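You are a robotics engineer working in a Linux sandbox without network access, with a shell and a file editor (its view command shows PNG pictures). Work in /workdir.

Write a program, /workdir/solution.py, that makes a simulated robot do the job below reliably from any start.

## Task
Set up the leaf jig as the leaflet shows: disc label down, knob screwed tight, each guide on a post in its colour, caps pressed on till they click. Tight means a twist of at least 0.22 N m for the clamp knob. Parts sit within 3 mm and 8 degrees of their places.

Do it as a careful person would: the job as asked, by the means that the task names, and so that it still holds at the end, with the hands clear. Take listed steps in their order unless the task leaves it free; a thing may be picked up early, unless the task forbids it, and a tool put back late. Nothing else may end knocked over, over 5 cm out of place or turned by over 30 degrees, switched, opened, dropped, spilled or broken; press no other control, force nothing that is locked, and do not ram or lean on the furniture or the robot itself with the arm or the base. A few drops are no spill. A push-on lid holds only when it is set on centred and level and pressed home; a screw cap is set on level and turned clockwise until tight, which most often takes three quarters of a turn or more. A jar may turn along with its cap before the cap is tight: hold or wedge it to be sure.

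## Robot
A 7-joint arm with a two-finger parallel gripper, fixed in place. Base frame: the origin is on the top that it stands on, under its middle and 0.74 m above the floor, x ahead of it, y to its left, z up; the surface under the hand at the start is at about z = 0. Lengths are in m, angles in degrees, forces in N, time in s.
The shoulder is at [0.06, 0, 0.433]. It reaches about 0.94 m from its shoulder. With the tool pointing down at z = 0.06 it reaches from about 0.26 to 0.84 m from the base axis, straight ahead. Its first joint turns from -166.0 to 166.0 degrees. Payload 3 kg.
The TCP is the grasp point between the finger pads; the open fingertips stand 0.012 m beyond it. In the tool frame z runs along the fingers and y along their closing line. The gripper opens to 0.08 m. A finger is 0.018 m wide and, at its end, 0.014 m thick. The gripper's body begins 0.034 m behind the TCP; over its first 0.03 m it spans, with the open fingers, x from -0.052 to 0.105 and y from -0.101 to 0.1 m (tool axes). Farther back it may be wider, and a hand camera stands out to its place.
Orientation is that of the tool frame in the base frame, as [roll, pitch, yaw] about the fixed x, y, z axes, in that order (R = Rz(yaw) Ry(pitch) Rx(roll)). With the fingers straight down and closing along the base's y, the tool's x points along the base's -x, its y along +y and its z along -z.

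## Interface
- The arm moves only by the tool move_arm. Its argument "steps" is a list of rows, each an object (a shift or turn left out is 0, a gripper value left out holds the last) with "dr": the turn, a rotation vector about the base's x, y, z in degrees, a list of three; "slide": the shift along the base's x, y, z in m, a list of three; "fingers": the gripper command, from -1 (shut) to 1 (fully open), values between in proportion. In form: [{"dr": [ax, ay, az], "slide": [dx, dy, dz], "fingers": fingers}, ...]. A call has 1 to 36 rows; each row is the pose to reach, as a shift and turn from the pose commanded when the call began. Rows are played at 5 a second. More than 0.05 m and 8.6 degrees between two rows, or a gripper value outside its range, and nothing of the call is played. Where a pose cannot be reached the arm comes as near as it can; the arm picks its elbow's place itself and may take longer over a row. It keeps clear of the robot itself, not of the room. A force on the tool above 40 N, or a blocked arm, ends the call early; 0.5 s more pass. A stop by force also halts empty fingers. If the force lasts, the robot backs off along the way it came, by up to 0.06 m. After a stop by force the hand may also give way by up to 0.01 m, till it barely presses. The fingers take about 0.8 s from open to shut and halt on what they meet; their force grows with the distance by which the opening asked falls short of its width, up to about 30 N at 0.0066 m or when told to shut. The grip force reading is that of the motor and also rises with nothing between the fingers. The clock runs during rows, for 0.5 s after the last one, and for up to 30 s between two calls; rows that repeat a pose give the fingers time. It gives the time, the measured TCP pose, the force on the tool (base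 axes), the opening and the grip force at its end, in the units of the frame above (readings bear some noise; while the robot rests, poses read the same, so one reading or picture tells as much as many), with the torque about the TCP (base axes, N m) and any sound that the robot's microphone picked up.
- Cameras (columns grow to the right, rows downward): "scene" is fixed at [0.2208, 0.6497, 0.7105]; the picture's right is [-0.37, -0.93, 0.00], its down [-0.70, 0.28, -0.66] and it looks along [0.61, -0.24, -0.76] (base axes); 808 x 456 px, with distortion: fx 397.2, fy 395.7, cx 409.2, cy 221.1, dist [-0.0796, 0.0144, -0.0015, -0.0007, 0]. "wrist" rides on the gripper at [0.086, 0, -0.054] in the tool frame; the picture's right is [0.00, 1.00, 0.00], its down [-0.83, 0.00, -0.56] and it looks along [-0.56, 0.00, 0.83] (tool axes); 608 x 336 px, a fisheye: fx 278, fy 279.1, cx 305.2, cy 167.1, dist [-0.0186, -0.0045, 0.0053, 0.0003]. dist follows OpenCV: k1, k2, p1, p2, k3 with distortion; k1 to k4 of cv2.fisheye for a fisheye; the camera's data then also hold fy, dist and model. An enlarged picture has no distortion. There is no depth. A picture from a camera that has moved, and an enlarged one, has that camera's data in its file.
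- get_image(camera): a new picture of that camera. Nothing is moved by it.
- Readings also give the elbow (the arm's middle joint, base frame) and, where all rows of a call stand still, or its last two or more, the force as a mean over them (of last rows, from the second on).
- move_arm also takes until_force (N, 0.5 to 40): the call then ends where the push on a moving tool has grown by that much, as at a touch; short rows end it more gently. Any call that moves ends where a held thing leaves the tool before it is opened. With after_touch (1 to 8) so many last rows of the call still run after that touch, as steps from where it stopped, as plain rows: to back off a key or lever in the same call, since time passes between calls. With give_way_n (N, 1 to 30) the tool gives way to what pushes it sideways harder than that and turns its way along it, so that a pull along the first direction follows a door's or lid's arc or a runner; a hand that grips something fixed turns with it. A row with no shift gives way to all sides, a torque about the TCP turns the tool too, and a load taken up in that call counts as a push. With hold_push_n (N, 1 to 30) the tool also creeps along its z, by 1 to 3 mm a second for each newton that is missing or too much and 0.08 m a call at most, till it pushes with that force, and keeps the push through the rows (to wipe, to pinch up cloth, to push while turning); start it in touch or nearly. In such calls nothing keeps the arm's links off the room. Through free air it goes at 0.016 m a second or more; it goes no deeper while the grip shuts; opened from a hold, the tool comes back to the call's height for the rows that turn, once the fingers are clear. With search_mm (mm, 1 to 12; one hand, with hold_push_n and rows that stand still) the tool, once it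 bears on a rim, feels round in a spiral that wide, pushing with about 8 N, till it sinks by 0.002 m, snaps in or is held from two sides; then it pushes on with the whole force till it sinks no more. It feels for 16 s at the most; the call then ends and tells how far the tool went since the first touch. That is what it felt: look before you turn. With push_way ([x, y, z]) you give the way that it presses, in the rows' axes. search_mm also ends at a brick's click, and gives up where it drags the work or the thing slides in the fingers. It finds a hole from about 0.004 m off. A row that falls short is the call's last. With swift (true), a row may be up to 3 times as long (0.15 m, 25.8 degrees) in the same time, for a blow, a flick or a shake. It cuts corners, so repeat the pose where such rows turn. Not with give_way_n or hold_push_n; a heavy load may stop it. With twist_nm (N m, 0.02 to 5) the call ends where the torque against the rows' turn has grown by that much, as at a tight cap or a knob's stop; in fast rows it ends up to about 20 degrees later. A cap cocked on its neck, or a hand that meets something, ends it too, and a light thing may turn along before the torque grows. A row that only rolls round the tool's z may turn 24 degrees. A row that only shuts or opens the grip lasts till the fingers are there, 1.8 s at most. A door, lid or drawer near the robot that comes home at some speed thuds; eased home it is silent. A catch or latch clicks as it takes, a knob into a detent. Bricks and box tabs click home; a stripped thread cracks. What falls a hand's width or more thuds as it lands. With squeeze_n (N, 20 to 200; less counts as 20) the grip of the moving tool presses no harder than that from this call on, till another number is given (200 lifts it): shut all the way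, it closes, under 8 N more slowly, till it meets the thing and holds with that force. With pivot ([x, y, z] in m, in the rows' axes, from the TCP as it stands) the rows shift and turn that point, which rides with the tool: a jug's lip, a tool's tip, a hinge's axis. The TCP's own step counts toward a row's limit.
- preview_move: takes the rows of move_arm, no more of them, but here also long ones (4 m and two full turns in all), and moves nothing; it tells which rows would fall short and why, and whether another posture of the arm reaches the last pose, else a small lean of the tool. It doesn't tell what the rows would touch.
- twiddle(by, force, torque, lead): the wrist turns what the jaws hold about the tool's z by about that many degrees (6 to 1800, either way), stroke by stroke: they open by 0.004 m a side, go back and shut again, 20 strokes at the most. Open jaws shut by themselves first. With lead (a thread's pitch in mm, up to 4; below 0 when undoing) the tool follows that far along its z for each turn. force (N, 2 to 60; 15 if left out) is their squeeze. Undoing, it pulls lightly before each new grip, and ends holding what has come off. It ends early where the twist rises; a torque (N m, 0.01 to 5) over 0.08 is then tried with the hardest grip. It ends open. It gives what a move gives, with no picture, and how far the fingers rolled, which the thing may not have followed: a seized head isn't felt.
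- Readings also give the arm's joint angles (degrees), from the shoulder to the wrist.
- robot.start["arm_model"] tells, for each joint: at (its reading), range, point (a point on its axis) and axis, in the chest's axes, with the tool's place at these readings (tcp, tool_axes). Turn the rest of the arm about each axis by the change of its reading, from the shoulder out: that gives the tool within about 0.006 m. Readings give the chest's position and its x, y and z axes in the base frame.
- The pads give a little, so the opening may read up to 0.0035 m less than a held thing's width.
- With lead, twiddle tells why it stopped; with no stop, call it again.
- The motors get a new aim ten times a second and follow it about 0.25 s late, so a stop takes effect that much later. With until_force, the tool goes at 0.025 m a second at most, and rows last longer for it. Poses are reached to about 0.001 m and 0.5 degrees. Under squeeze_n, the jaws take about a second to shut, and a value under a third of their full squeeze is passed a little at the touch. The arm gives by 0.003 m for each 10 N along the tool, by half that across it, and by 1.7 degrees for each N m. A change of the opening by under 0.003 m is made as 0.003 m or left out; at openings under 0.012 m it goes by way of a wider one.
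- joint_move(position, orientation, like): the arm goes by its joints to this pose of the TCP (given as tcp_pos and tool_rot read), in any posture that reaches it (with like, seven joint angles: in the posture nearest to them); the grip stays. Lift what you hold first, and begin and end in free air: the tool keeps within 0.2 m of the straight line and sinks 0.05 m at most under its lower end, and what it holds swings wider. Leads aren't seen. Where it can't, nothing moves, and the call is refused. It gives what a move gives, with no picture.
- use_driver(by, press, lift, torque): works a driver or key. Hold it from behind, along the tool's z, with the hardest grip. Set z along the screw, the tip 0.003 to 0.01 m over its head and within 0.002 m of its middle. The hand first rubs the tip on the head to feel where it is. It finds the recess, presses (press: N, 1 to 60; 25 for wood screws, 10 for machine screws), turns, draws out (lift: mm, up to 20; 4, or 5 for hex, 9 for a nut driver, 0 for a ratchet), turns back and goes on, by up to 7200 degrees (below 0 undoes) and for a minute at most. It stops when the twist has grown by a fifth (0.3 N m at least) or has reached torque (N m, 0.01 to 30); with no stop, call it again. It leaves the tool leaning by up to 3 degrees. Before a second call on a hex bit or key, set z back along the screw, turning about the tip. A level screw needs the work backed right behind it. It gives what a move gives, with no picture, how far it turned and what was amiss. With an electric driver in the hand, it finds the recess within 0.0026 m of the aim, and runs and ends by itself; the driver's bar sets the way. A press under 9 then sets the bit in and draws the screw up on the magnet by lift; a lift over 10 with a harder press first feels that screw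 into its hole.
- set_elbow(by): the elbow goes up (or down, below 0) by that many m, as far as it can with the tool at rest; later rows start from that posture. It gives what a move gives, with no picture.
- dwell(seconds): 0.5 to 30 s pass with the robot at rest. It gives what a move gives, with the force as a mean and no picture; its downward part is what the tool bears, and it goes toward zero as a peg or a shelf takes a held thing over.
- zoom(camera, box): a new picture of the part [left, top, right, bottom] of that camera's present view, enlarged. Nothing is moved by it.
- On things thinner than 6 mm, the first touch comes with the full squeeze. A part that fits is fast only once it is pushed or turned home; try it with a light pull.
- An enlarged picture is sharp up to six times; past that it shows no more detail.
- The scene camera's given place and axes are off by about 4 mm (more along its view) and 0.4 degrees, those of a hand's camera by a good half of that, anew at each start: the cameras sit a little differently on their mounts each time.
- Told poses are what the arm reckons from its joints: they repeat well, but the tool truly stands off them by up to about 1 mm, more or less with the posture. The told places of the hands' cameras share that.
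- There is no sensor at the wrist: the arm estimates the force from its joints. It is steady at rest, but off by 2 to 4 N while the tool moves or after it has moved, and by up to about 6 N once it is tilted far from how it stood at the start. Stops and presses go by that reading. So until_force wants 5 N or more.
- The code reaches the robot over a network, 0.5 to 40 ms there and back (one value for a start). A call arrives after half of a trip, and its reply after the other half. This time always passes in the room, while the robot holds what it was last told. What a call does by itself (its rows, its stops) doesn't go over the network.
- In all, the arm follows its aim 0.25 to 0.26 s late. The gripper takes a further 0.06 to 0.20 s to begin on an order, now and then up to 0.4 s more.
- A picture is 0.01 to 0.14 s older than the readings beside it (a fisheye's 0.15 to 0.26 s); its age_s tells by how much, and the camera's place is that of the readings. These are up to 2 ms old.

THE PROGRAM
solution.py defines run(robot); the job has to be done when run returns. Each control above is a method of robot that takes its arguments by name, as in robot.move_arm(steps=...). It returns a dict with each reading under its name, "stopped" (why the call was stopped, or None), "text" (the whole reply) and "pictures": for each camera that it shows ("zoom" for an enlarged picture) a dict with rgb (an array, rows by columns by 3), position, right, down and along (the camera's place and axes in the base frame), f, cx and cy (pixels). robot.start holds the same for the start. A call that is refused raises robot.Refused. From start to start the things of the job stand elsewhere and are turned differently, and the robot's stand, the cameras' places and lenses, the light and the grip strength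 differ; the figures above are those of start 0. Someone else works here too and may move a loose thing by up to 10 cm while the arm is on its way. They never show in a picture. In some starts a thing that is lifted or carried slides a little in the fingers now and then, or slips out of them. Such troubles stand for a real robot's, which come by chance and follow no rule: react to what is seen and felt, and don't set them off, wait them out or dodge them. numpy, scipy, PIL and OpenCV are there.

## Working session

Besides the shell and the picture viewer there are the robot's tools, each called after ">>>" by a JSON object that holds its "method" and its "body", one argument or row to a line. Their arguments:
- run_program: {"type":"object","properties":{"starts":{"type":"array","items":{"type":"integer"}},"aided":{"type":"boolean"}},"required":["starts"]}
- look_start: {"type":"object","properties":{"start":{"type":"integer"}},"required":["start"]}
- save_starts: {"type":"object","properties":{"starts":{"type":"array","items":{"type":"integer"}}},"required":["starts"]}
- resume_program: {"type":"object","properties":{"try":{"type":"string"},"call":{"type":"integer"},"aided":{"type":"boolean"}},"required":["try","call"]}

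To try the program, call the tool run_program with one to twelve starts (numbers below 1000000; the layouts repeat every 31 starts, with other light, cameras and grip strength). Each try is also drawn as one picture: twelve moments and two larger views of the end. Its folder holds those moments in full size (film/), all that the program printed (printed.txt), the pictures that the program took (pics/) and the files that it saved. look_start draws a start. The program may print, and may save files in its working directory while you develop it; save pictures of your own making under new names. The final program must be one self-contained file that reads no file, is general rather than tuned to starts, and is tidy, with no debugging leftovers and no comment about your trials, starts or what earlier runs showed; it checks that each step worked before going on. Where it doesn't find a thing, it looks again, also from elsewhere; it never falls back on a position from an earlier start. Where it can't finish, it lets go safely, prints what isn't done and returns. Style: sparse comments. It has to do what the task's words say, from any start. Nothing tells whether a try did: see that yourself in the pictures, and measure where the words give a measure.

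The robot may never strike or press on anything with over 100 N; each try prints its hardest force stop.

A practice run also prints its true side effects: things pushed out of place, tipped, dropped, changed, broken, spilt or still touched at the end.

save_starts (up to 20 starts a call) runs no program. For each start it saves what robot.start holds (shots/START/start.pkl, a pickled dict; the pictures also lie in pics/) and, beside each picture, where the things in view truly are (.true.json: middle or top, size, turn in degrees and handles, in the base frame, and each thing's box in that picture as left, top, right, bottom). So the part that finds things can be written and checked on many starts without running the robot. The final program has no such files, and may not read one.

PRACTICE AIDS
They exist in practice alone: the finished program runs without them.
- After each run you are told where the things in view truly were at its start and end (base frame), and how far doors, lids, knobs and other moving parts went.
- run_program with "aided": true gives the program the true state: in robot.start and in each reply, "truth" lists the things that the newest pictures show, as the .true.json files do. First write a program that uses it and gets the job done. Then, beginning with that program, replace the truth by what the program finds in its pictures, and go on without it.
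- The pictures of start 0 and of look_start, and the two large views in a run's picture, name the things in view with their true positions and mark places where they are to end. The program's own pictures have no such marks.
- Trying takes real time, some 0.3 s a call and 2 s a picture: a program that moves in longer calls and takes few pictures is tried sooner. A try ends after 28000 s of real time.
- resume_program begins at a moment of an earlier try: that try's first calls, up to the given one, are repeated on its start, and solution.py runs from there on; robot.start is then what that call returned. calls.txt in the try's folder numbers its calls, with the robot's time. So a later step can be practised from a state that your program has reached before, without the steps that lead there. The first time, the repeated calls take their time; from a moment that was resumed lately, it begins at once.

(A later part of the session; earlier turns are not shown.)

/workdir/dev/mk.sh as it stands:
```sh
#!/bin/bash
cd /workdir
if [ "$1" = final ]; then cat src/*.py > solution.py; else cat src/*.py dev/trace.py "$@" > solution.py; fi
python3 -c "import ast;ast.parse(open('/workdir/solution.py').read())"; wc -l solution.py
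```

>>> {"method": "run_program", "body": {
  "starts": [201,202,203,204,205,206,207,208,209,210,211,212]
}}

```text
start 201: the program ran to its end; ended at 1176 s after 768 calls; force stops 0; side effects: none; picture: runs/040_start201/film.png
truly, at the start (base frame, m): leaf jig base middle [0.314, 0.35, 0.029], turned -89.0 degrees; recordable disc middle [0.335, 0.586, 0.071], turned 91.0 degrees; red arc guide middle [0.233, 0.706, 0.014], turned 43.0 degrees; blue arc guide middle [0.232, 0.536, 0.019], turned -179.0 degrees; red arc guide middle [0.235, 0.203, 0.019], turned -180.0 degrees; blue arc guide middle [0.232, 0.107, 0.019], turned -180.0 degrees; black post cap middle [0.331, 0.73, 0.007], turned -123.0 degrees; black post cap middle [0.293, 0.488, 0.019], turned -159.0 degrees; black post cap middle [0.335, 0.183, 0.019], turned -104.0 degrees; black post cap middle [0.375, 0.232, 0.007], turned 55.0 degrees; clamp knob middle [0.359, 0.069, 0.029], turned 63.0 degrees; jig disc board middle [0.274, 0.585, 0.016], turned -89.0 degrees; leaf jig leaflet middle [0.523, 0.329, 0.133], turned -84.0 degrees; jig knob board middle [0.275, 0.155, 0.006], turned -90.0 degrees
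truly, at the end (base frame, m): leaf jig base middle [0.313, 0.348, 0.029], turned -91.0 degrees; recordable disc middle [0.313, 0.348, 0.037], turned 87.0 degrees; red arc guide middle [0.352, 0.307, 0.044], turned -46.0 degrees; blue arc guide middle [0.27, 0.307, 0.044], turned -136.0 degrees; red arc guide middle [0.275, 0.389, 0.044], turned 135.0 degrees; blue arc guide middle [0.356, 0.39, 0.044], turned 42.0 degrees; black post cap middle [0.367, 0.292, 0.058], turned -151.0 degrees; black post cap middle [0.369, 0.401, 0.058], turned -53.0 degrees; black post cap middle [0.26, 0.404, 0.058], turned -95.0 degrees; black post cap middle [0.258, 0.295, 0.058], turned 79.0 degrees; clamp knob middle [0.313, 0.348, 0.054], turned 105.0 degrees; leaf jig leaflet middle [0.523, 0.329, 0.133], turned -84.0 degrees; jig knob board middle [0.275, 0.155, 0.006], turned -90.0 degrees; jig disc board middle [0.273, 0.585, 0.016], turned -89.0 degrees
Trying again: the disc didn't go over the spindle
Trying again: the red guide is no longer where it was
Trying again: the arm didn't get there (the held thing left the tool; the commanded pose is now the measured one)
The leaf jig is set up.

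start 202: the program ran to its end; ended at 1048 s after 669 calls; force stops 0; side effects: none; picture: runs/040_start202/film.png
truly, at the start (base frame, m): leaf jig base middle [0.265, 0.37, 0.029], turned -90.0 degrees; recordable disc middle [0.341, 0.584, 0.071], turned 88.0 degrees; red arc guide middle [0.227, 0.726, 0.007], turned -150.0 degrees; blue arc guide middle [0.166, 0.536, 0.013], turned -34.0 degrees; red arc guide middle [0.232, 0.222, 0.019], turned 88.0 degrees; blue arc guide middle [0.232, 0.107, 0.019], turned -180.0 degrees; black post cap middle [0.261, 0.536, 0.019], turned 99.0 degrees; black post cap middle [0.378, 0.083, 0.007], turned 80.0 degrees; black post cap middle [0.359, 0.199, 0.019], turned 3.0 degrees; clamp knob middle [0.405, 0.009, 0.018], turned 179.0 degrees; leaf jig leaflet middle [0.542, 0.341, 0.133], turned -85.0 degrees; jig knob board middle [0.275, 0.155, 0.006], turned -90.0 degrees; orange club t-shirt middle [0.339, -0.136, 0.039], its own corners (two of the hem, then the upper outer ends) [[0.242, -0.151, 0.006], [0.332, -0.169, 0.006], [0.412, -0.2, 0.005], [0.303, -0.055, 0.005]], the middle of its top edge [0.438, -0.099, 0.015], 21% lying open; shirt basket middle [0.34, -0.14, 0.033], turned -90.0 degrees
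truly, at the end (base frame, m): leaf jig base middle [0.265, 0.369, 0.029], turned -90.0 degrees; recordable disc middle [0.265, 0.369, 0.037], turned 89.0 degrees; red arc guide middle [0.305, 0.33, 0.044], turned -46.0 degrees; blue arc guide middle [0.307, 0.411, 0.044], turned 46.0 degrees; red arc guide middle [0.225, 0.409, 0.044], turned 135.0 degrees; blue arc guide middle [0.223, 0.326, 0.044], turned -135.0 degrees; black post cap middle [0.211, 0.315, 0.058], turned -70.0 degrees; black post cap middle [0.21, 0.424, 0.058], turned 112.0 degrees; black post cap middle [0.32, 0.315, 0.058], turned -154.0 degrees; black post cap middle [0.319, 0.424, 0.058], turned 85.0 degrees; clamp knob middle [0.265, 0.369, 0.054], turned 130.0 degrees; jig knob board middle [0.275, 0.155, 0.006], turned -90.0 degrees; jig disc board middle [0.28, 0.585, 0.016], turned -92.0 degrees; leaf jig leaflet middle [0.542, 0.341, 0.133], turned -85.0 degrees
Trying again: there is no room to set the knob down
Trying again: the red guide is no longer where it was
The leaf jig is set up.

start 203: the program ran to its end; ended at 1027 s after 659 calls; force stops 0; side effects: none; picture: runs/040_start203/film.png
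truly, at the start (base frame, m): leaf jig base middle [0.52, 0.145, 0.029], turned -135.0 degrees; recordable disc middle [0.716, 0.236, 0.071], turned 40.0 degrees; red arc guide middle [0.712, 0.404, 0.019], turned 176.0 degrees; blue arc guide middle [0.564, 0.292, 0.019], turned -125.0 degrees; red arc guide middle [0.382, 0.088, 0.019], turned 103.0 degrees; blue arc guide middle [0.31, -0.018, 0.019], turned 135.0 degrees; black post cap middle [0.78, 0.294, 0.019], turned 34.0 degrees; black post cap middle [0.671, 0.252, 0.019], turned -173.0 degrees; black post cap middle [0.477, 0.001, 0.019], turned 20.0 degrees; black post cap middle [0.339, -0.09, 0.019], turned 123.0 degrees; clamp knob middle [0.444, -0.117, 0.017], turned -137.0 degrees; jig knob board middle [0.375, -0.014, 0.006], turned -135.0 degrees; leaf jig leaflet middle [0.644, -0.091, 0.133], turned -136.0 degrees
truly, at the end (base frame, m): leaf jig base middle [0.518, 0.144, 0.029], turned -138.0 degrees; recordable disc middle [0.518, 0.144, 0.037], turned 41.0 degrees; red arc guide middle [0.515, 0.088, 0.044], turned -93.0 degrees; blue arc guide middle [0.459, 0.147, 0.044], turned 177.0 degrees; red arc guide middle [0.522, 0.2, 0.044], turned 87.0 degrees; blue arc guide middle [0.578, 0.141, 0.044], turned -4.0 degrees; black post cap middle [0.522, 0.221, 0.058], turned -30.0 degrees; black post cap middle [0.595, 0.14, 0.058], turned -78.0 degrees; black post cap middle [0.441, 0.148, 0.058], turned 57.0 degrees; black post cap middle [0.514, 0.067, 0.058], turned 120.0 degrees; clamp knob middle [0.518, 0.144, 0.054], turned 96.0 degrees; leaf jig leaflet middle [0.644, -0.091, 0.133], turned -136.0 degrees; jig disc board middle [0.676, 0.283, 0.016], turned -140.0 degrees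; jig knob board middle [0.375, -0.014, 0.006], turned -135.0 degrees
Trying again: the cap is no longer where it was
The leaf jig is set up.

start 204: the program ran to its end; ended at 1053 s after 642 calls; force stops 0; side effects: none; picture: runs/040_start204/film.png
truly, at the start (base frame, m): leaf jig base middle [0.265, 0.42, 0.029], turned -90.0 degrees; recordable disc middle [0.337, 0.635, 0.071], turned 90.0 degrees; red arc guide middle [0.194, 0.713, 0.019], turned -24.0 degrees; blue arc guide middle [0.251, 0.583, 0.019], turned -11.0 degrees; red arc guide middle [0.193, 0.284, 0.019], turned -106.0 degrees; blue arc guide middle [0.232, 0.157, 0.019], turned -180.0 degrees; black post cap middle [0.3, 0.715, 0.019], turned -90.0 degrees; black post cap middle [0.299, 0.655, 0.019], turned 91.0 degrees; black post cap middle [0.289, 0.091, 0.007], turned 7.0 degrees; black post cap middle [0.358, 0.087, 0.007], turned 85.0 degrees; clamp knob middle [0.321, 0.17, 0.029], turned 0.0 degrees; jig disc board middle [0.275, 0.635, 0.016], turned -90.0 degrees
truly, at the end (base frame, m): leaf jig base middle [0.265, 0.419, 0.029], turned -91.0 degrees; recordable disc middle [0.265, 0.418, 0.037], turned 89.0 degrees; red arc guide middle [0.305, 0.378, 0.044], turned -46.0 degrees; blue arc guide middle [0.222, 0.377, 0.044], turned -135.0 degrees; red arc guide middle [0.225, 0.459, 0.044], turned 134.0 degrees; blue arc guide middle [0.308, 0.46, 0.044], turned 44.0 degrees; black post cap middle [0.209, 0.365, 0.058], turned -75.0 degrees; black post cap middle [0.32, 0.472, 0.058], turned 33.0 degrees; black post cap middle [0.318, 0.363, 0.058], turned 108.0 degrees; black post cap middle [0.211, 0.474, 0.058], turned 139.0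 degrees; clamp knob middle [0.265, 0.419, 0.054], turned 25.0 degrees; leaf jig leaflet middle [0.487, 0.37, 0.133], turned -93.0 degrees; jig knob board middle [0.275, 0.205, 0.006], turned -90.0 degrees; jig disc board middle [0.275, 0.635, 0.016], turned -90.0 degrees; orange club t-shirt middle [0.339, -0.086, 0.039], its own corners (two of the hem, then the upper outer ends) [[0.242, -0.102, 0.006], [0.331, -0.119, 0.006], [0.412, -0.15, 0.005], [0.303, -0.005, 0.005]], the middle of its top edge [0.438, -0.049, 0.015], 21% lying open; shirt basket middle [0.34, -0.09, 0.033], turned -90.0 degrees
Trying again: the disc didn't go over the spindle
Trying again: the red guide is no longer where it was
The leaf jig is set up.

start 205: the program ran to its end; ended at 983 s after 631 calls; force stops 0; side effects: none; picture: runs/040_start205/film.png
truly, at the start (base frame, m): leaf jig base middle [0.531, 0.209, 0.029], turned -147.0 degrees; recordable disc middle [0.758, 0.282, 0.071], turned 45.0 degrees; red arc guide middle [0.702, 0.426, 0.019], turned 162.0 degrees; blue arc guide middle [0.65, 0.322, 0.019], turned 135.0 degrees; red arc guide middle [0.416, 0.083, 0.019], turned 135.0 degrees; blue arc guide middle [0.346, 0.018, 0.019], turned 135.0 degrees; black post cap middle [0.792, 0.418, 0.009], turned 129.0 degrees; black post cap middle [0.699, 0.293, 0.019], turned -28.0 degrees; black post cap middle [0.364, -0.06, 0.019], turned 178.0 degrees; black post cap middle [0.45, -0.028, 0.019], turned -28.0 degrees; clamp knob middle [0.413, -0.089, 0.029], turned -124.0 degrees
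truly, at the end (base frame, m): leaf jig base middle [0.53, 0.209, 0.029], turned -147.0 degrees; recordable disc middle [0.53, 0.209, 0.037], turned 32.0 degrees; red arc guide middle [0.519, 0.154, 0.044], turned -102.0 degrees; blue arc guide middle [0.472, 0.222, 0.044], turned 168.0 degrees; red arc guide middle [0.542, 0.265, 0.044], turned 79.0 degrees; blue arc guide middle [0.589, 0.197, 0.044], turned -12.0 degrees; black post cap middle [0.515, 0.134, 0.058], turned 43.0 degrees; black post cap middle [0.606, 0.193, 0.058], turned -46.0 degrees; black post cap middle [0.546, 0.284, 0.058], turned -166.0 degrees; black post cap middle [0.455, 0.225, 0.058], turned 21.0 degrees; clamp knob middle [0.53, 0.209, 0.054], turned -81.0 degrees; leaf jig leaflet middle [0.743, -0.005, 0.133], turned -138.0 degrees; jig knob board middle [0.41, 0.021, 0.006], turned -135.0 degrees; jig disc board middle [0.714, 0.325, 0.016], turned -135.0 degrees
The leaf jig is set up.

start 206: the program ran to its end; ended at 1388 s after 902 calls; force stops 0; side effects: none; picture: runs/040_start206/film.png
truly, at the start (base frame, m): leaf jig base middle [0.265, 0.37, 0.029], turned -90.0 degrees; recordable disc middle [0.335, 0.567, 0.071], turned 88.0 degrees; red arc guide middle [0.192, 0.67, 0.019], turned 128.0 degrees; blue arc guide middle [0.229, 0.524, 0.019], turned 178.0 degrees; red arc guide middle [0.248, 0.227, 0.019], turned 62.0 degrees; blue arc guide middle [0.24, 0.119, 0.019], turned 178.0 degrees; black post cap middle [0.341, 0.682, 0.007], turned -65.0 degrees; black post cap middle [0.292, 0.52, 0.019], turned 37.0 degrees; black post cap middle [0.362, 0.263, 0.019], turned -34.0 degrees; black post cap middle [0.34, 0.046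, 0.009], turned -5.0 degrees; clamp knob middle [0.334, 0.132, 0.029], turned -80.0 degrees; leaf jig leaflet middle [0.538, 0.292, 0.133], turned -81.0 degrees; jig knob board middle [0.272, 0.168, 0.006], turned -94.0 degrees; jig disc board middle [0.273, 0.57, 0.016], turned -92.0 degrees
truly, at the end (base frame, m): leaf jig base middle [0.265, 0.369, 0.029], turned -91.0 degrees; recordable disc middle [0.265, 0.369, 0.037], turned 90.0 degrees; red arc guide middle [0.304, 0.329, 0.044], turned -46.0 degrees; blue arc guide middle [0.308, 0.41, 0.044], turned 44.0 degrees; red arc guide middle [0.225, 0.41, 0.044], turned 134.0 degrees; blue arc guide middle [0.221, 0.327, 0.044], turned -136.0 degrees; black post cap middle [0.209, 0.316, 0.058], turned -119.0 degrees; black post cap middle [0.318, 0.314, 0.058], turned 113.0 degrees; black post cap middle [0.211, 0.425, 0.058], turned -47.0 degrees; black post cap middle [0.32, 0.423, 0.058], turned 9.0 degrees; clamp knob middle [0.265, 0.369, 0.054], turned -52.0 degrees; jig knob board middle [0.272, 0.168, 0.006], turned -94.0 degrees; jig disc board middle [0.273, 0.57, 0.016], turned -92.0 degrees; leaf jig leaflet middle [0.538, 0.292, 0.133], turned -81.0 degrees
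Trying again: the arm didn't get there (stopped in row 6: the held thing left the tool; the commanded pose is now the measured one)
Trying again: the cap is no longer where it was
The leaf jig is set up.

start 207: the program ran to its end; ended at 1148 s after 775 calls; force stops 0; side effects: none; picture: runs/040_start207/film.png
truly, at the start (base frame, m): leaf jig base middle [0.265, 0.42, 0.029], turned -90.0 degrees; recordable disc middle [0.341, 0.633, 0.071], turned 85.0 degrees; red arc guide middle [0.184, 0.75, 0.015], turned -159.0 degrees; blue arc guide middle [0.187, 0.639, 0.018], turned 166.0 degrees; red arc guide middle [0.239, 0.264, 0.019], turned 178.0 degrees; blue arc guide middle [0.232, 0.168, 0.019], turned 178.0 degrees; black post cap middle [0.295, 0.756, 0.009], turned 171.0 degrees; black post cap middle [0.321, 0.72, 0.019], turned -156.0 degrees; black post cap middle [0.255, 0.074, 0.007], turned 65.0 degrees; black post cap middle [0.346, 0.095, 0.007], turned -16.0 degrees; clamp knob middle [0.402, 0.17, 0.018], turned -94.0 degrees; leaf jig leaflet middle [0.535, 0.487, 0.133], turned -92.0 degrees; jig knob board middle [0.277, 0.214, 0.006], turned -92.0 degrees; jig disc board middle [0.279, 0.638, 0.016], turned -95.0 degrees
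truly, at the end (base frame, m): leaf jig base middle [0.265, 0.419, 0.029], turned -91.0 degrees; recordable disc middle [0.265, 0.419, 0.037], turned 88.0 degrees; red arc guide middle [0.304, 0.378, 0.044], turned -46.0 degrees; blue arc guide middle [0.222, 0.377, 0.044], turned -136.0 degrees; red arc guide middle [0.226, 0.459, 0.044], turned 134.0 degrees; blue arc guide middle [0.308, 0.46, 0.044], turned 44.0 degrees; black post cap middle [0.32, 0.472, 0.058], turned -2.0 degrees; black post cap middle [0.318, 0.363, 0.058], turned -169.0 degrees; black post cap middle [0.209, 0.365, 0.058], turned -128.0 degrees; black post cap middle [0.212, 0.474, 0.058], turned 46.0 degrees; clamp knob middle [0.265, 0.419, 0.054], turned 77.0 degrees; jig knob board middle [0.277, 0.214, 0.006], turned -92.0 degrees; jig disc board middle [0.279, 0.638, 0.016], turned -95.0 degrees; leaf jig leaflet middle [0.535, 0.487, 0.133], turned -92.0 degrees
Trying again: the blue guide is no longer where it was
The leaf jig is set up.

start 208: the program ran to its end; ended at 953 s after 598 calls; force stops 0; side effects: none; picture: runs/040_start208/film.png
truly, at the start (base frame, m): leaf jig base middle [0.52, 0.145, 0.029], turned -135.0 degrees; recordable disc middle [0.722, 0.246, 0.071], turned 45.0 degrees; red arc guide middle [0.703, 0.385, 0.019], turned 102.0 degrees; blue arc guide middle [0.583, 0.299, 0.019], turned -134.0 degrees; red arc guide middle [0.386, 0.052, 0.019], turned 138.0 degrees; blue arc guide middle [0.319, -0.017, 0.019], turned 138.0 degrees; black post cap middle [0.697, 0.276, 0.019], turned -98.0 degrees; black post cap middle [0.66, 0.175, 0.019], turned -40.0 degrees; black post cap middle [0.476, 0.039, 0.019],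 turned -44.0 degrees; black post cap middle [0.345, -0.11, 0.019], turned 111.0 degrees; clamp knob middle [0.389, -0.079, 0.029], turned -46.0 degrees; jig knob board middle [0.383, -0.01, 0.006], turned -132.0 degrees; leaf jig leaflet middle [0.772, 0.035, 0.133], turned -140.0 degrees; jig disc board middle [0.679, 0.29, 0.016], turned -135.0 degrees
truly, at the end (base frame, m): leaf jig base middle [0.519, 0.144, 0.029], turned -135.0 degrees; recordable disc middle [0.52, 0.144, 0.037], turned 43.0 degrees; red arc guide middle [0.52, 0.087, 0.044], turned -92.0 degrees; blue arc guide middle [0.46, 0.145, 0.044], turned 180.0 degrees; red arc guide middle [0.52, 0.201, 0.044], turned 91.0 degrees; blue arc guide middle [0.579, 0.144, 0.044], turned 0.0 degrees; black post cap middle [0.596, 0.144, 0.058], turned -70.0 degrees; black post cap middle [0.52, 0.221, 0.058], turned 12.0 degrees; black post cap middle [0.442, 0.144, 0.058], turned -53.0 degrees; black post cap middle [0.519, 0.067, 0.058], turned 103.0 degrees; clamp knob middle [0.519, 0.144, 0.054], turned -24.0 degrees; jig knob board middle [0.383, -0.01, 0.006], turned -132.0 degrees; jig disc board middle [0.679, 0.29, 0.016], turned -135.0 degrees; leaf jig leaflet middle [0.772, 0.035, 0.133], turned -140.0 degrees
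Trying again: the cap is no longer where it was
The leaf jig is set up.

start 209: the program ran to its end; ended at 1056 s after 685 calls; force stops 0; side effects: none; picture: runs/040_start209/film.png
truly, at the start (base frame, m): leaf jig base middle [0.491, 0.192, 0.029], turned -49.0 degrees; recordable disc middle [0.722, 0.246, 0.071], turned 45.0 degrees; red arc guide middle [0.776, 0.429, 0.007], turned 135.0 degrees; blue arc guide middle [0.615, 0.286, 0.019], turned 135.0 degrees; red arc guide middle [0.396, 0.05, 0.019], turned -3.0 degrees; blue arc guide middle [0.311, -0.029, 0.019], turned -178.0 degrees; black post cap middle [0.708, 0.288, 0.019], turned 6.0 degrees; black post cap middle [0.652, 0.196, 0.019], turned 108.0 degrees; black post cap middle [0.518, 0.01, 0.007], turned -170.0 degrees; black post cap middle [0.356, -0.14, 0.019], turned -76.0 degrees; clamp knob middle [0.436, -0.064, 0.029], turned -4.0 degrees
truly, at the end (base frame, m): leaf jig base middle [0.49, 0.191, 0.029], turned -50.0 degrees; recordable disc middle [0.49, 0.191, 0.037], turned 39.0 degrees; red arc guide middle [0.547, 0.187, 0.044], turned -5.0 degrees; blue arc guide middle [0.495, 0.251, 0.044], turned 86.0 degrees; red arc guide middle [0.434, 0.195, 0.044], turned 175.0 degrees; blue arc guide middle [0.486, 0.131, 0.044], turned -95.0 degrees; black post cap middle [0.484, 0.114, 0.058], turned -12.0 degrees; black post cap middle [0.567, 0.185, 0.058], turned -145.0 degrees; black post cap middle [0.413, 0.197, 0.058], turned -156.0 degrees; black post cap middle [0.496, 0.268, 0.058], turned -33.0 degrees; clamp knob middle [0.49, 0.191, 0.054], turned 12.0 degrees; jig disc board middle [0.679, 0.29, 0.016], turned -135.0 degrees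; jig knob board middle [0.375, -0.014, 0.006], turned -135.0 degrees; leaf jig leaflet middle [0.73, -0.047, 0.133], turned -139.0 degrees
Trying again: the arm didn't get there (stopped in row 5: the held thing left the tool; the commanded pose is now the measured one)
Trying again: the red guide is no longer where it was
The leaf jig is set up.

start 210: the program ran to its end; ended at 975 s after 622 calls; force stops 0; side effects: none; picture: runs/040_start210/film.png
truly, at the start (base frame, m): leaf jig base middle [0.265, 0.47, 0.029], turned -90.0 degrees; recordable disc middle [0.336, 0.685, 0.071], turned 90.0 degrees; red arc guide middle [0.243, 0.786, 0.019], turned -29.0 degrees; blue arc guide middle [0.232, 0.637, 0.019], turned -180.0 degrees; red arc guide middle [0.229, 0.312, 0.019], turned 1.0 degrees; blue arc guide middle [0.233, 0.215, 0.019], turned 178.0 degrees; black post cap middle [0.347, 0.588, 0.019], turned -2.0 degrees; black post cap middle [0.329, 0.145, 0.007], turned 34.0 degrees; black post cap middle [0.353, 0.199, 0.019], turned -67.0 degrees; clamp knob middle [0.399, 0.257, 0.018], turned -94.0 degrees; jig knob board middle [0.278, 0.261, 0.006], turned -92.0 degrees; leaf jig leaflet middle [0.524, 0.549, 0.133], turned -79.0 degrees; orange club t-shirt middle [0.339, -0.036, 0.039], its own corners (two of the hem, then the upper outer ends) [[0.242, -0.051, 0.006], [0.331, -0.069, 0.006], [0.412, -0.1, 0.005], [0.303, 0.045, 0.005]], the middle of its top edge [0.438, 0.001, 0.015], 21% lying open; shirt basket middle [0.34, -0.04, 0.033], turned -90.0 degrees
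truly, at the end (base frame, m): leaf jig base middle [0.264, 0.468, 0.029], turned -92.0 degrees; recordable disc middle [0.264, 0.468, 0.037], turned 88.0 degrees; red arc guide middle [0.225, 0.509, 0.044], turned 133.0 degrees; blue arc guide middle [0.22, 0.427, 0.044], turned -136.0 degrees; red arc guide middle [0.303, 0.427, 0.044], turned -47.0 degrees; blue arc guide middle [0.307, 0.509, 0.044], turned 43.0 degrees; black post cap middle [0.211, 0.524, 0.058], turned 160.0 degrees; black post cap middle [0.32, 0.521, 0.058], turned -172.0 degrees; black post cap middle [0.208, 0.415, 0.058], turned 155.0 degrees; black post cap middle [0.317, 0.412, 0.058], turned -33.0 degrees; clamp knob middle [0.264, 0.468, 0.054], turned -51.0 degrees; leaf jig leaflet middle [0.524, 0.549, 0.133], turned -79.0 degrees; jig disc board middle [0.275, 0.685, 0.016], turned -90.0 degrees; jig knob board middle [0.278, 0.262, 0.006], turned -92.0 degrees
Trying again: the knob is no longer where it was
The leaf jig is set up.

start 211: the program ran to its end; ended at 568 s after 349 calls; force stops 0; side effects: none; picture: runs/040_start211/film.png
truly, at the start (base frame, m): leaf jig base middle [0.52, 0.145, 0.029], turned -135.0 degrees; recordable disc middle [0.722, 0.247, 0.071], turned 47.0 degrees; red arc guide middle [0.679, 0.342, 0.019], turned -134.0 degrees; blue arc guide middle [0.612, 0.282, 0.019], turned 137.0 degrees; red arc guide middle [0.374, 0.079, 0.019], turned 88.0 degrees; blue arc guide middle [0.31, -0.027, 0.019], turned -93.0 degrees; black post cap middle [0.574, 0.36, 0.01], turned 34.0 degrees; black post cap middle [0.641, 0.213, 0.019], turned -133.0 degrees; black post cap middle [0.481, -0.036, 0.019], turned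 53.0 degrees; black post cap middle [0.407, -0.101, 0.019], turned 120.0 degrees; clamp knob middle [0.336, -0.128, 0.029], turned 107.0 degrees; leaf jig leaflet middle [0.628, -0.09, 0.133], turned -131.0 degrees; jig knob board middle [0.37, -0.016, 0.006], turned -140.0 degrees; jig disc board middle [0.676, 0.288, 0.016], turned -133.0 degrees
truly, at the end (base frame, m): leaf jig base middle [0.52, 0.145, 0.029], turned -135.0 degrees; recordable disc middle [0.52, 0.145, 0.037], turned 45.0 degrees; red arc guide middle [0.679, 0.342, 0.019], turned -134.0 degrees; blue arc guide middle [0.612, 0.282, 0.019], turned 137.0 degrees; red arc guide middle [0.374, 0.079, 0.019], turned 88.0 degrees; blue arc guide middle [0.31, -0.027, 0.019], turned -93.0 degrees; black post cap middle [0.574, 0.36, 0.01], turned 34.0 degrees; black post cap middle [0.641, 0.213, 0.019], turned -133.0 degrees; black post cap middle [0.481, -0.036, 0.019], turned 53.0 degrees; black post cap middle [0.407, -0.101, 0.019], turned 120.0 degrees; clamp knob middle [0.25, -0.131, 0.017], turned 121.0 degrees; jig knob board middle [0.37, -0.016, 0.006], turned -140.0 degrees; orange club t-shirt middle [0.214, -0.265, 0.039], its own corners (two of the hem, then the upper outer ends) [[0.135, -0.208, 0.006], [0.186, -0.283, 0.006], [0.221, -0.362, 0.005], [0.246, -0.182, 0.005]], the middle of its top edge [0.31, -0.309, 0.015], 21% lying open; shirt basket middle [0.212, -0.269, 0.033], turned -135.0 degrees; leaf jig leaflet middle [0.628, -0.09, 0.133], turned -131.0 degrees
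Trying again: the arm didn't get there (stopped in row 6: the held thing left the tool; the commanded pose is now the measured one)
Trying again: there is no clear way to the knob
Trying again: there is no clear way to the knob
Trying again: the arm didn't get there (it fell short)
Trying again: there is no clear way to the knob
Trying again: there is no clear way to the knob
Trying again: the arm didn't get there (it fell short)
Trying again: there is no clear way to the knob
Trying again: there is no clear way to the knob
Trying again: the arm didn't get there (it fell short)
Trying again: there is no clear way to the knob
Trying again: there is no clear way to the knob
Trying again: the arm didn't get there (it fell short)
Trying again: there is no clear way to the knob
Stopped: too many tries failed
Not done: knob screwed tight; red guide on red post 1; blue guide on blue post 1; red guide on red post 2; blue guide on blue post 2; cap on red post 1; cap on blue post 1; cap on red post 2; cap on blue post 2

start 212: the program ran to its end; ended at 1011 s after 643 calls; force stops 0; side effects: none; picture: runs/040_start212/film.png
truly, at the start (base frame, m): leaf jig base middle [0.265, 0.37, 0.029], turned -90.0 degrees; recordable disc middle [0.336, 0.581, 0.071], turned 93.0 degrees; red arc guide middle [0.204, 0.701, 0.014], turned 85.0 degrees; blue arc guide middle [0.24, 0.577, 0.019], turned 86.0 degrees; red arc guide middle [0.256, 0.207, 0.019], turned 95.0 degrees; blue arc guide middle [0.232, 0.106, 0.019], turned -179.0 degrees; black post cap middle [0.314, 0.521, 0.019], turned 167.0 degrees; black post cap middle [0.174, 0.566, 0.007], turned -111.0 degrees; black post cap middle [0.361, 0.136, 0.019], turned -13.0 degrees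; black post cap middle [0.332, 0.285, 0.01], turned -122.0 degrees; clamp knob middle [0.354, 0.065, 0.029], turned 174.0 degrees; leaf jig leaflet middle [0.529, 0.266, 0.133], turned -97.0 degrees; jig knob board middle [0.275, 0.155, 0.006], turned -89.0 degrees; jig disc board middle [0.275, 0.578, 0.016], turned -87.0 degrees
truly, at the end (base frame, m): leaf jig base middle [0.264, 0.369, 0.029], turned -91.0 degrees; recordable disc middle [0.265, 0.369, 0.037], turned 89.0 degrees; red arc guide middle [0.304, 0.329, 0.044], turned -46.0 degrees; blue arc guide middle [0.307, 0.411, 0.044], turned 44.0 degrees; red arc guide middle [0.225, 0.41, 0.044], turned 134.0 degrees; blue arc guide middle [0.221, 0.327, 0.044], turned -136.0 degrees; black post cap middle [0.318, 0.314, 0.058], turned -119.0 degrees; black post cap middle [0.211, 0.424, 0.058], turned -140.0 degrees; black post cap middle [0.209, 0.316, 0.058], turned 2.0 degrees; black post cap middle [0.319, 0.423, 0.058], turned -102.0 degrees; clamp knob middle [0.264, 0.369, 0.054], turned -145.0 degrees; leaf jig leaflet middle [0.529, 0.266, 0.133], turned -97.0 degrees; jig disc board middle [0.274, 0.578, 0.016], turned -87.0 degrees; jig knob board middle [0.275, 0.155, 0.006], turned -89.0 degrees
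The leaf jig is set up.
```

View /workdir/runs/040_start211/film.png

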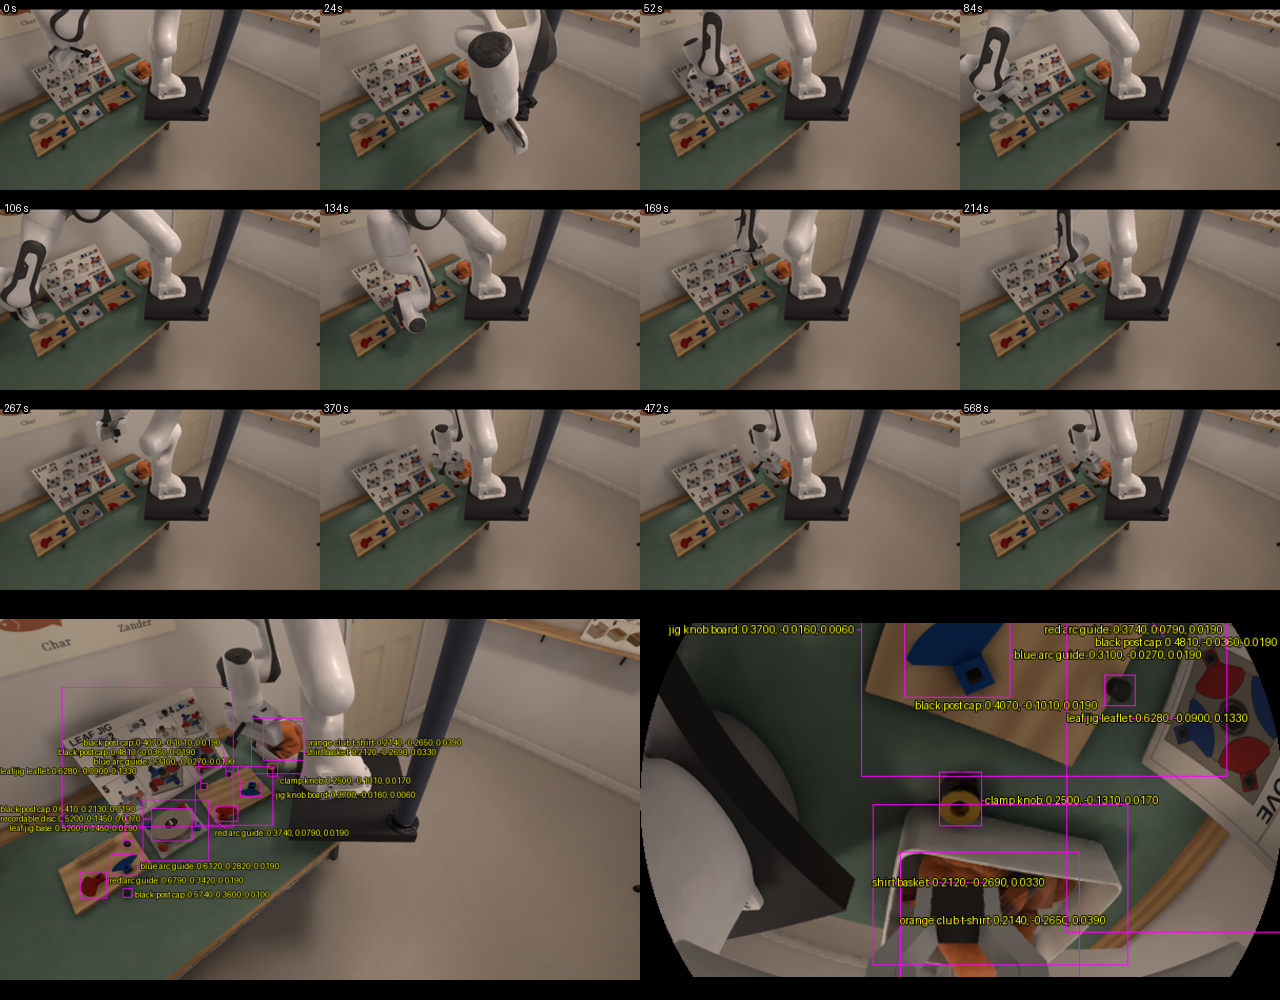

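```bash
cd /workdir/runs/040_start211; ls . film | head -40; ls pics | grep png | tail -32 | tr '\n' ' '; sed -n 130,175p calls.txt | cut -c1-160
```

```text
.:
calls.txt
film
film.png
pics
printed.txt
solution.py

film:
00_0s.png
01_24s.png
02_52s.png
03_84s.png
04_106s.png
05_134s.png
06_169s.png
07_214s.png
08_267s.png
09_370s.png
10_472s.png
11_568s.png
278_wrist.png 280_zoom.png 289_wrist.png 291_zoom.png 295_wrist.png 297_zoom.png 302_wrist.png 304_zoom.png 310_wrist.png 312_zoom.png 316_wrist.png 318_zoom.png 322_wrist.png 324_zoom.png 333_wrist.png 335_zoom.png 339_wrist.png 341_zoom.png 346_wrist.png 348_zoom.png 353_wrist.png 355_zoom.png 360_wrist.png 362_zoom.png 366_wrist.png 368_zoom.png 377_wrist.png 379_zoom.png 383_wrist.png 385_zoom.png 389_wrist.png 391_zoom.png 130 171.6 s joint_move
131 172.6 s dwell
132 172.6 s get_image
133 174.0 s dwell
134 174.1 s zoom
135 178.1 s move_arm
136 179.4 s joint_move
137 180.7 s move_arm
138 181.7 s dwell
139 181.7 s zoom
140 181.8 s preview_move
141 182.8 s move_arm
142 185.9 s move_arm
143 187.3 s move_arm
144 189.1 s move_arm
145 190.1 s dwell
146 191.7 s move_arm
147 193.7 s joint_move
148 195.5 s joint_move
149 196.5 s dwell
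150 196.6 s get_image
151 197.9 s dwell
152 197.9 s zoom
153 200.4 s joint_move
154 203.0 s joint_move
155 204.1 s dwell
156 204.1 s get_image
157 205.4 s dwell
158 205.5 s zoom
159 208.2 s joint_move
160 210.9 s joint_move
161 213.7 s joint_move
162 214.7 s dwell
163 214.7 s get_image
164 216.1 s dwell
165 216.1 s zoom
166 218.6 s joint_move
167 220.7 s joint_move
168 221.7 s dwell
169 221.8 s get_image
170 223.1 s dwell
171 223.1 s zoom
172 225.9 s joint_move
173 228.7 s joint_move
174 229.7 s dwell
175 229.8 s get_image
```

```bash
cd /workdir; dev/mk.sh
```

```text
1978 solution.py
```

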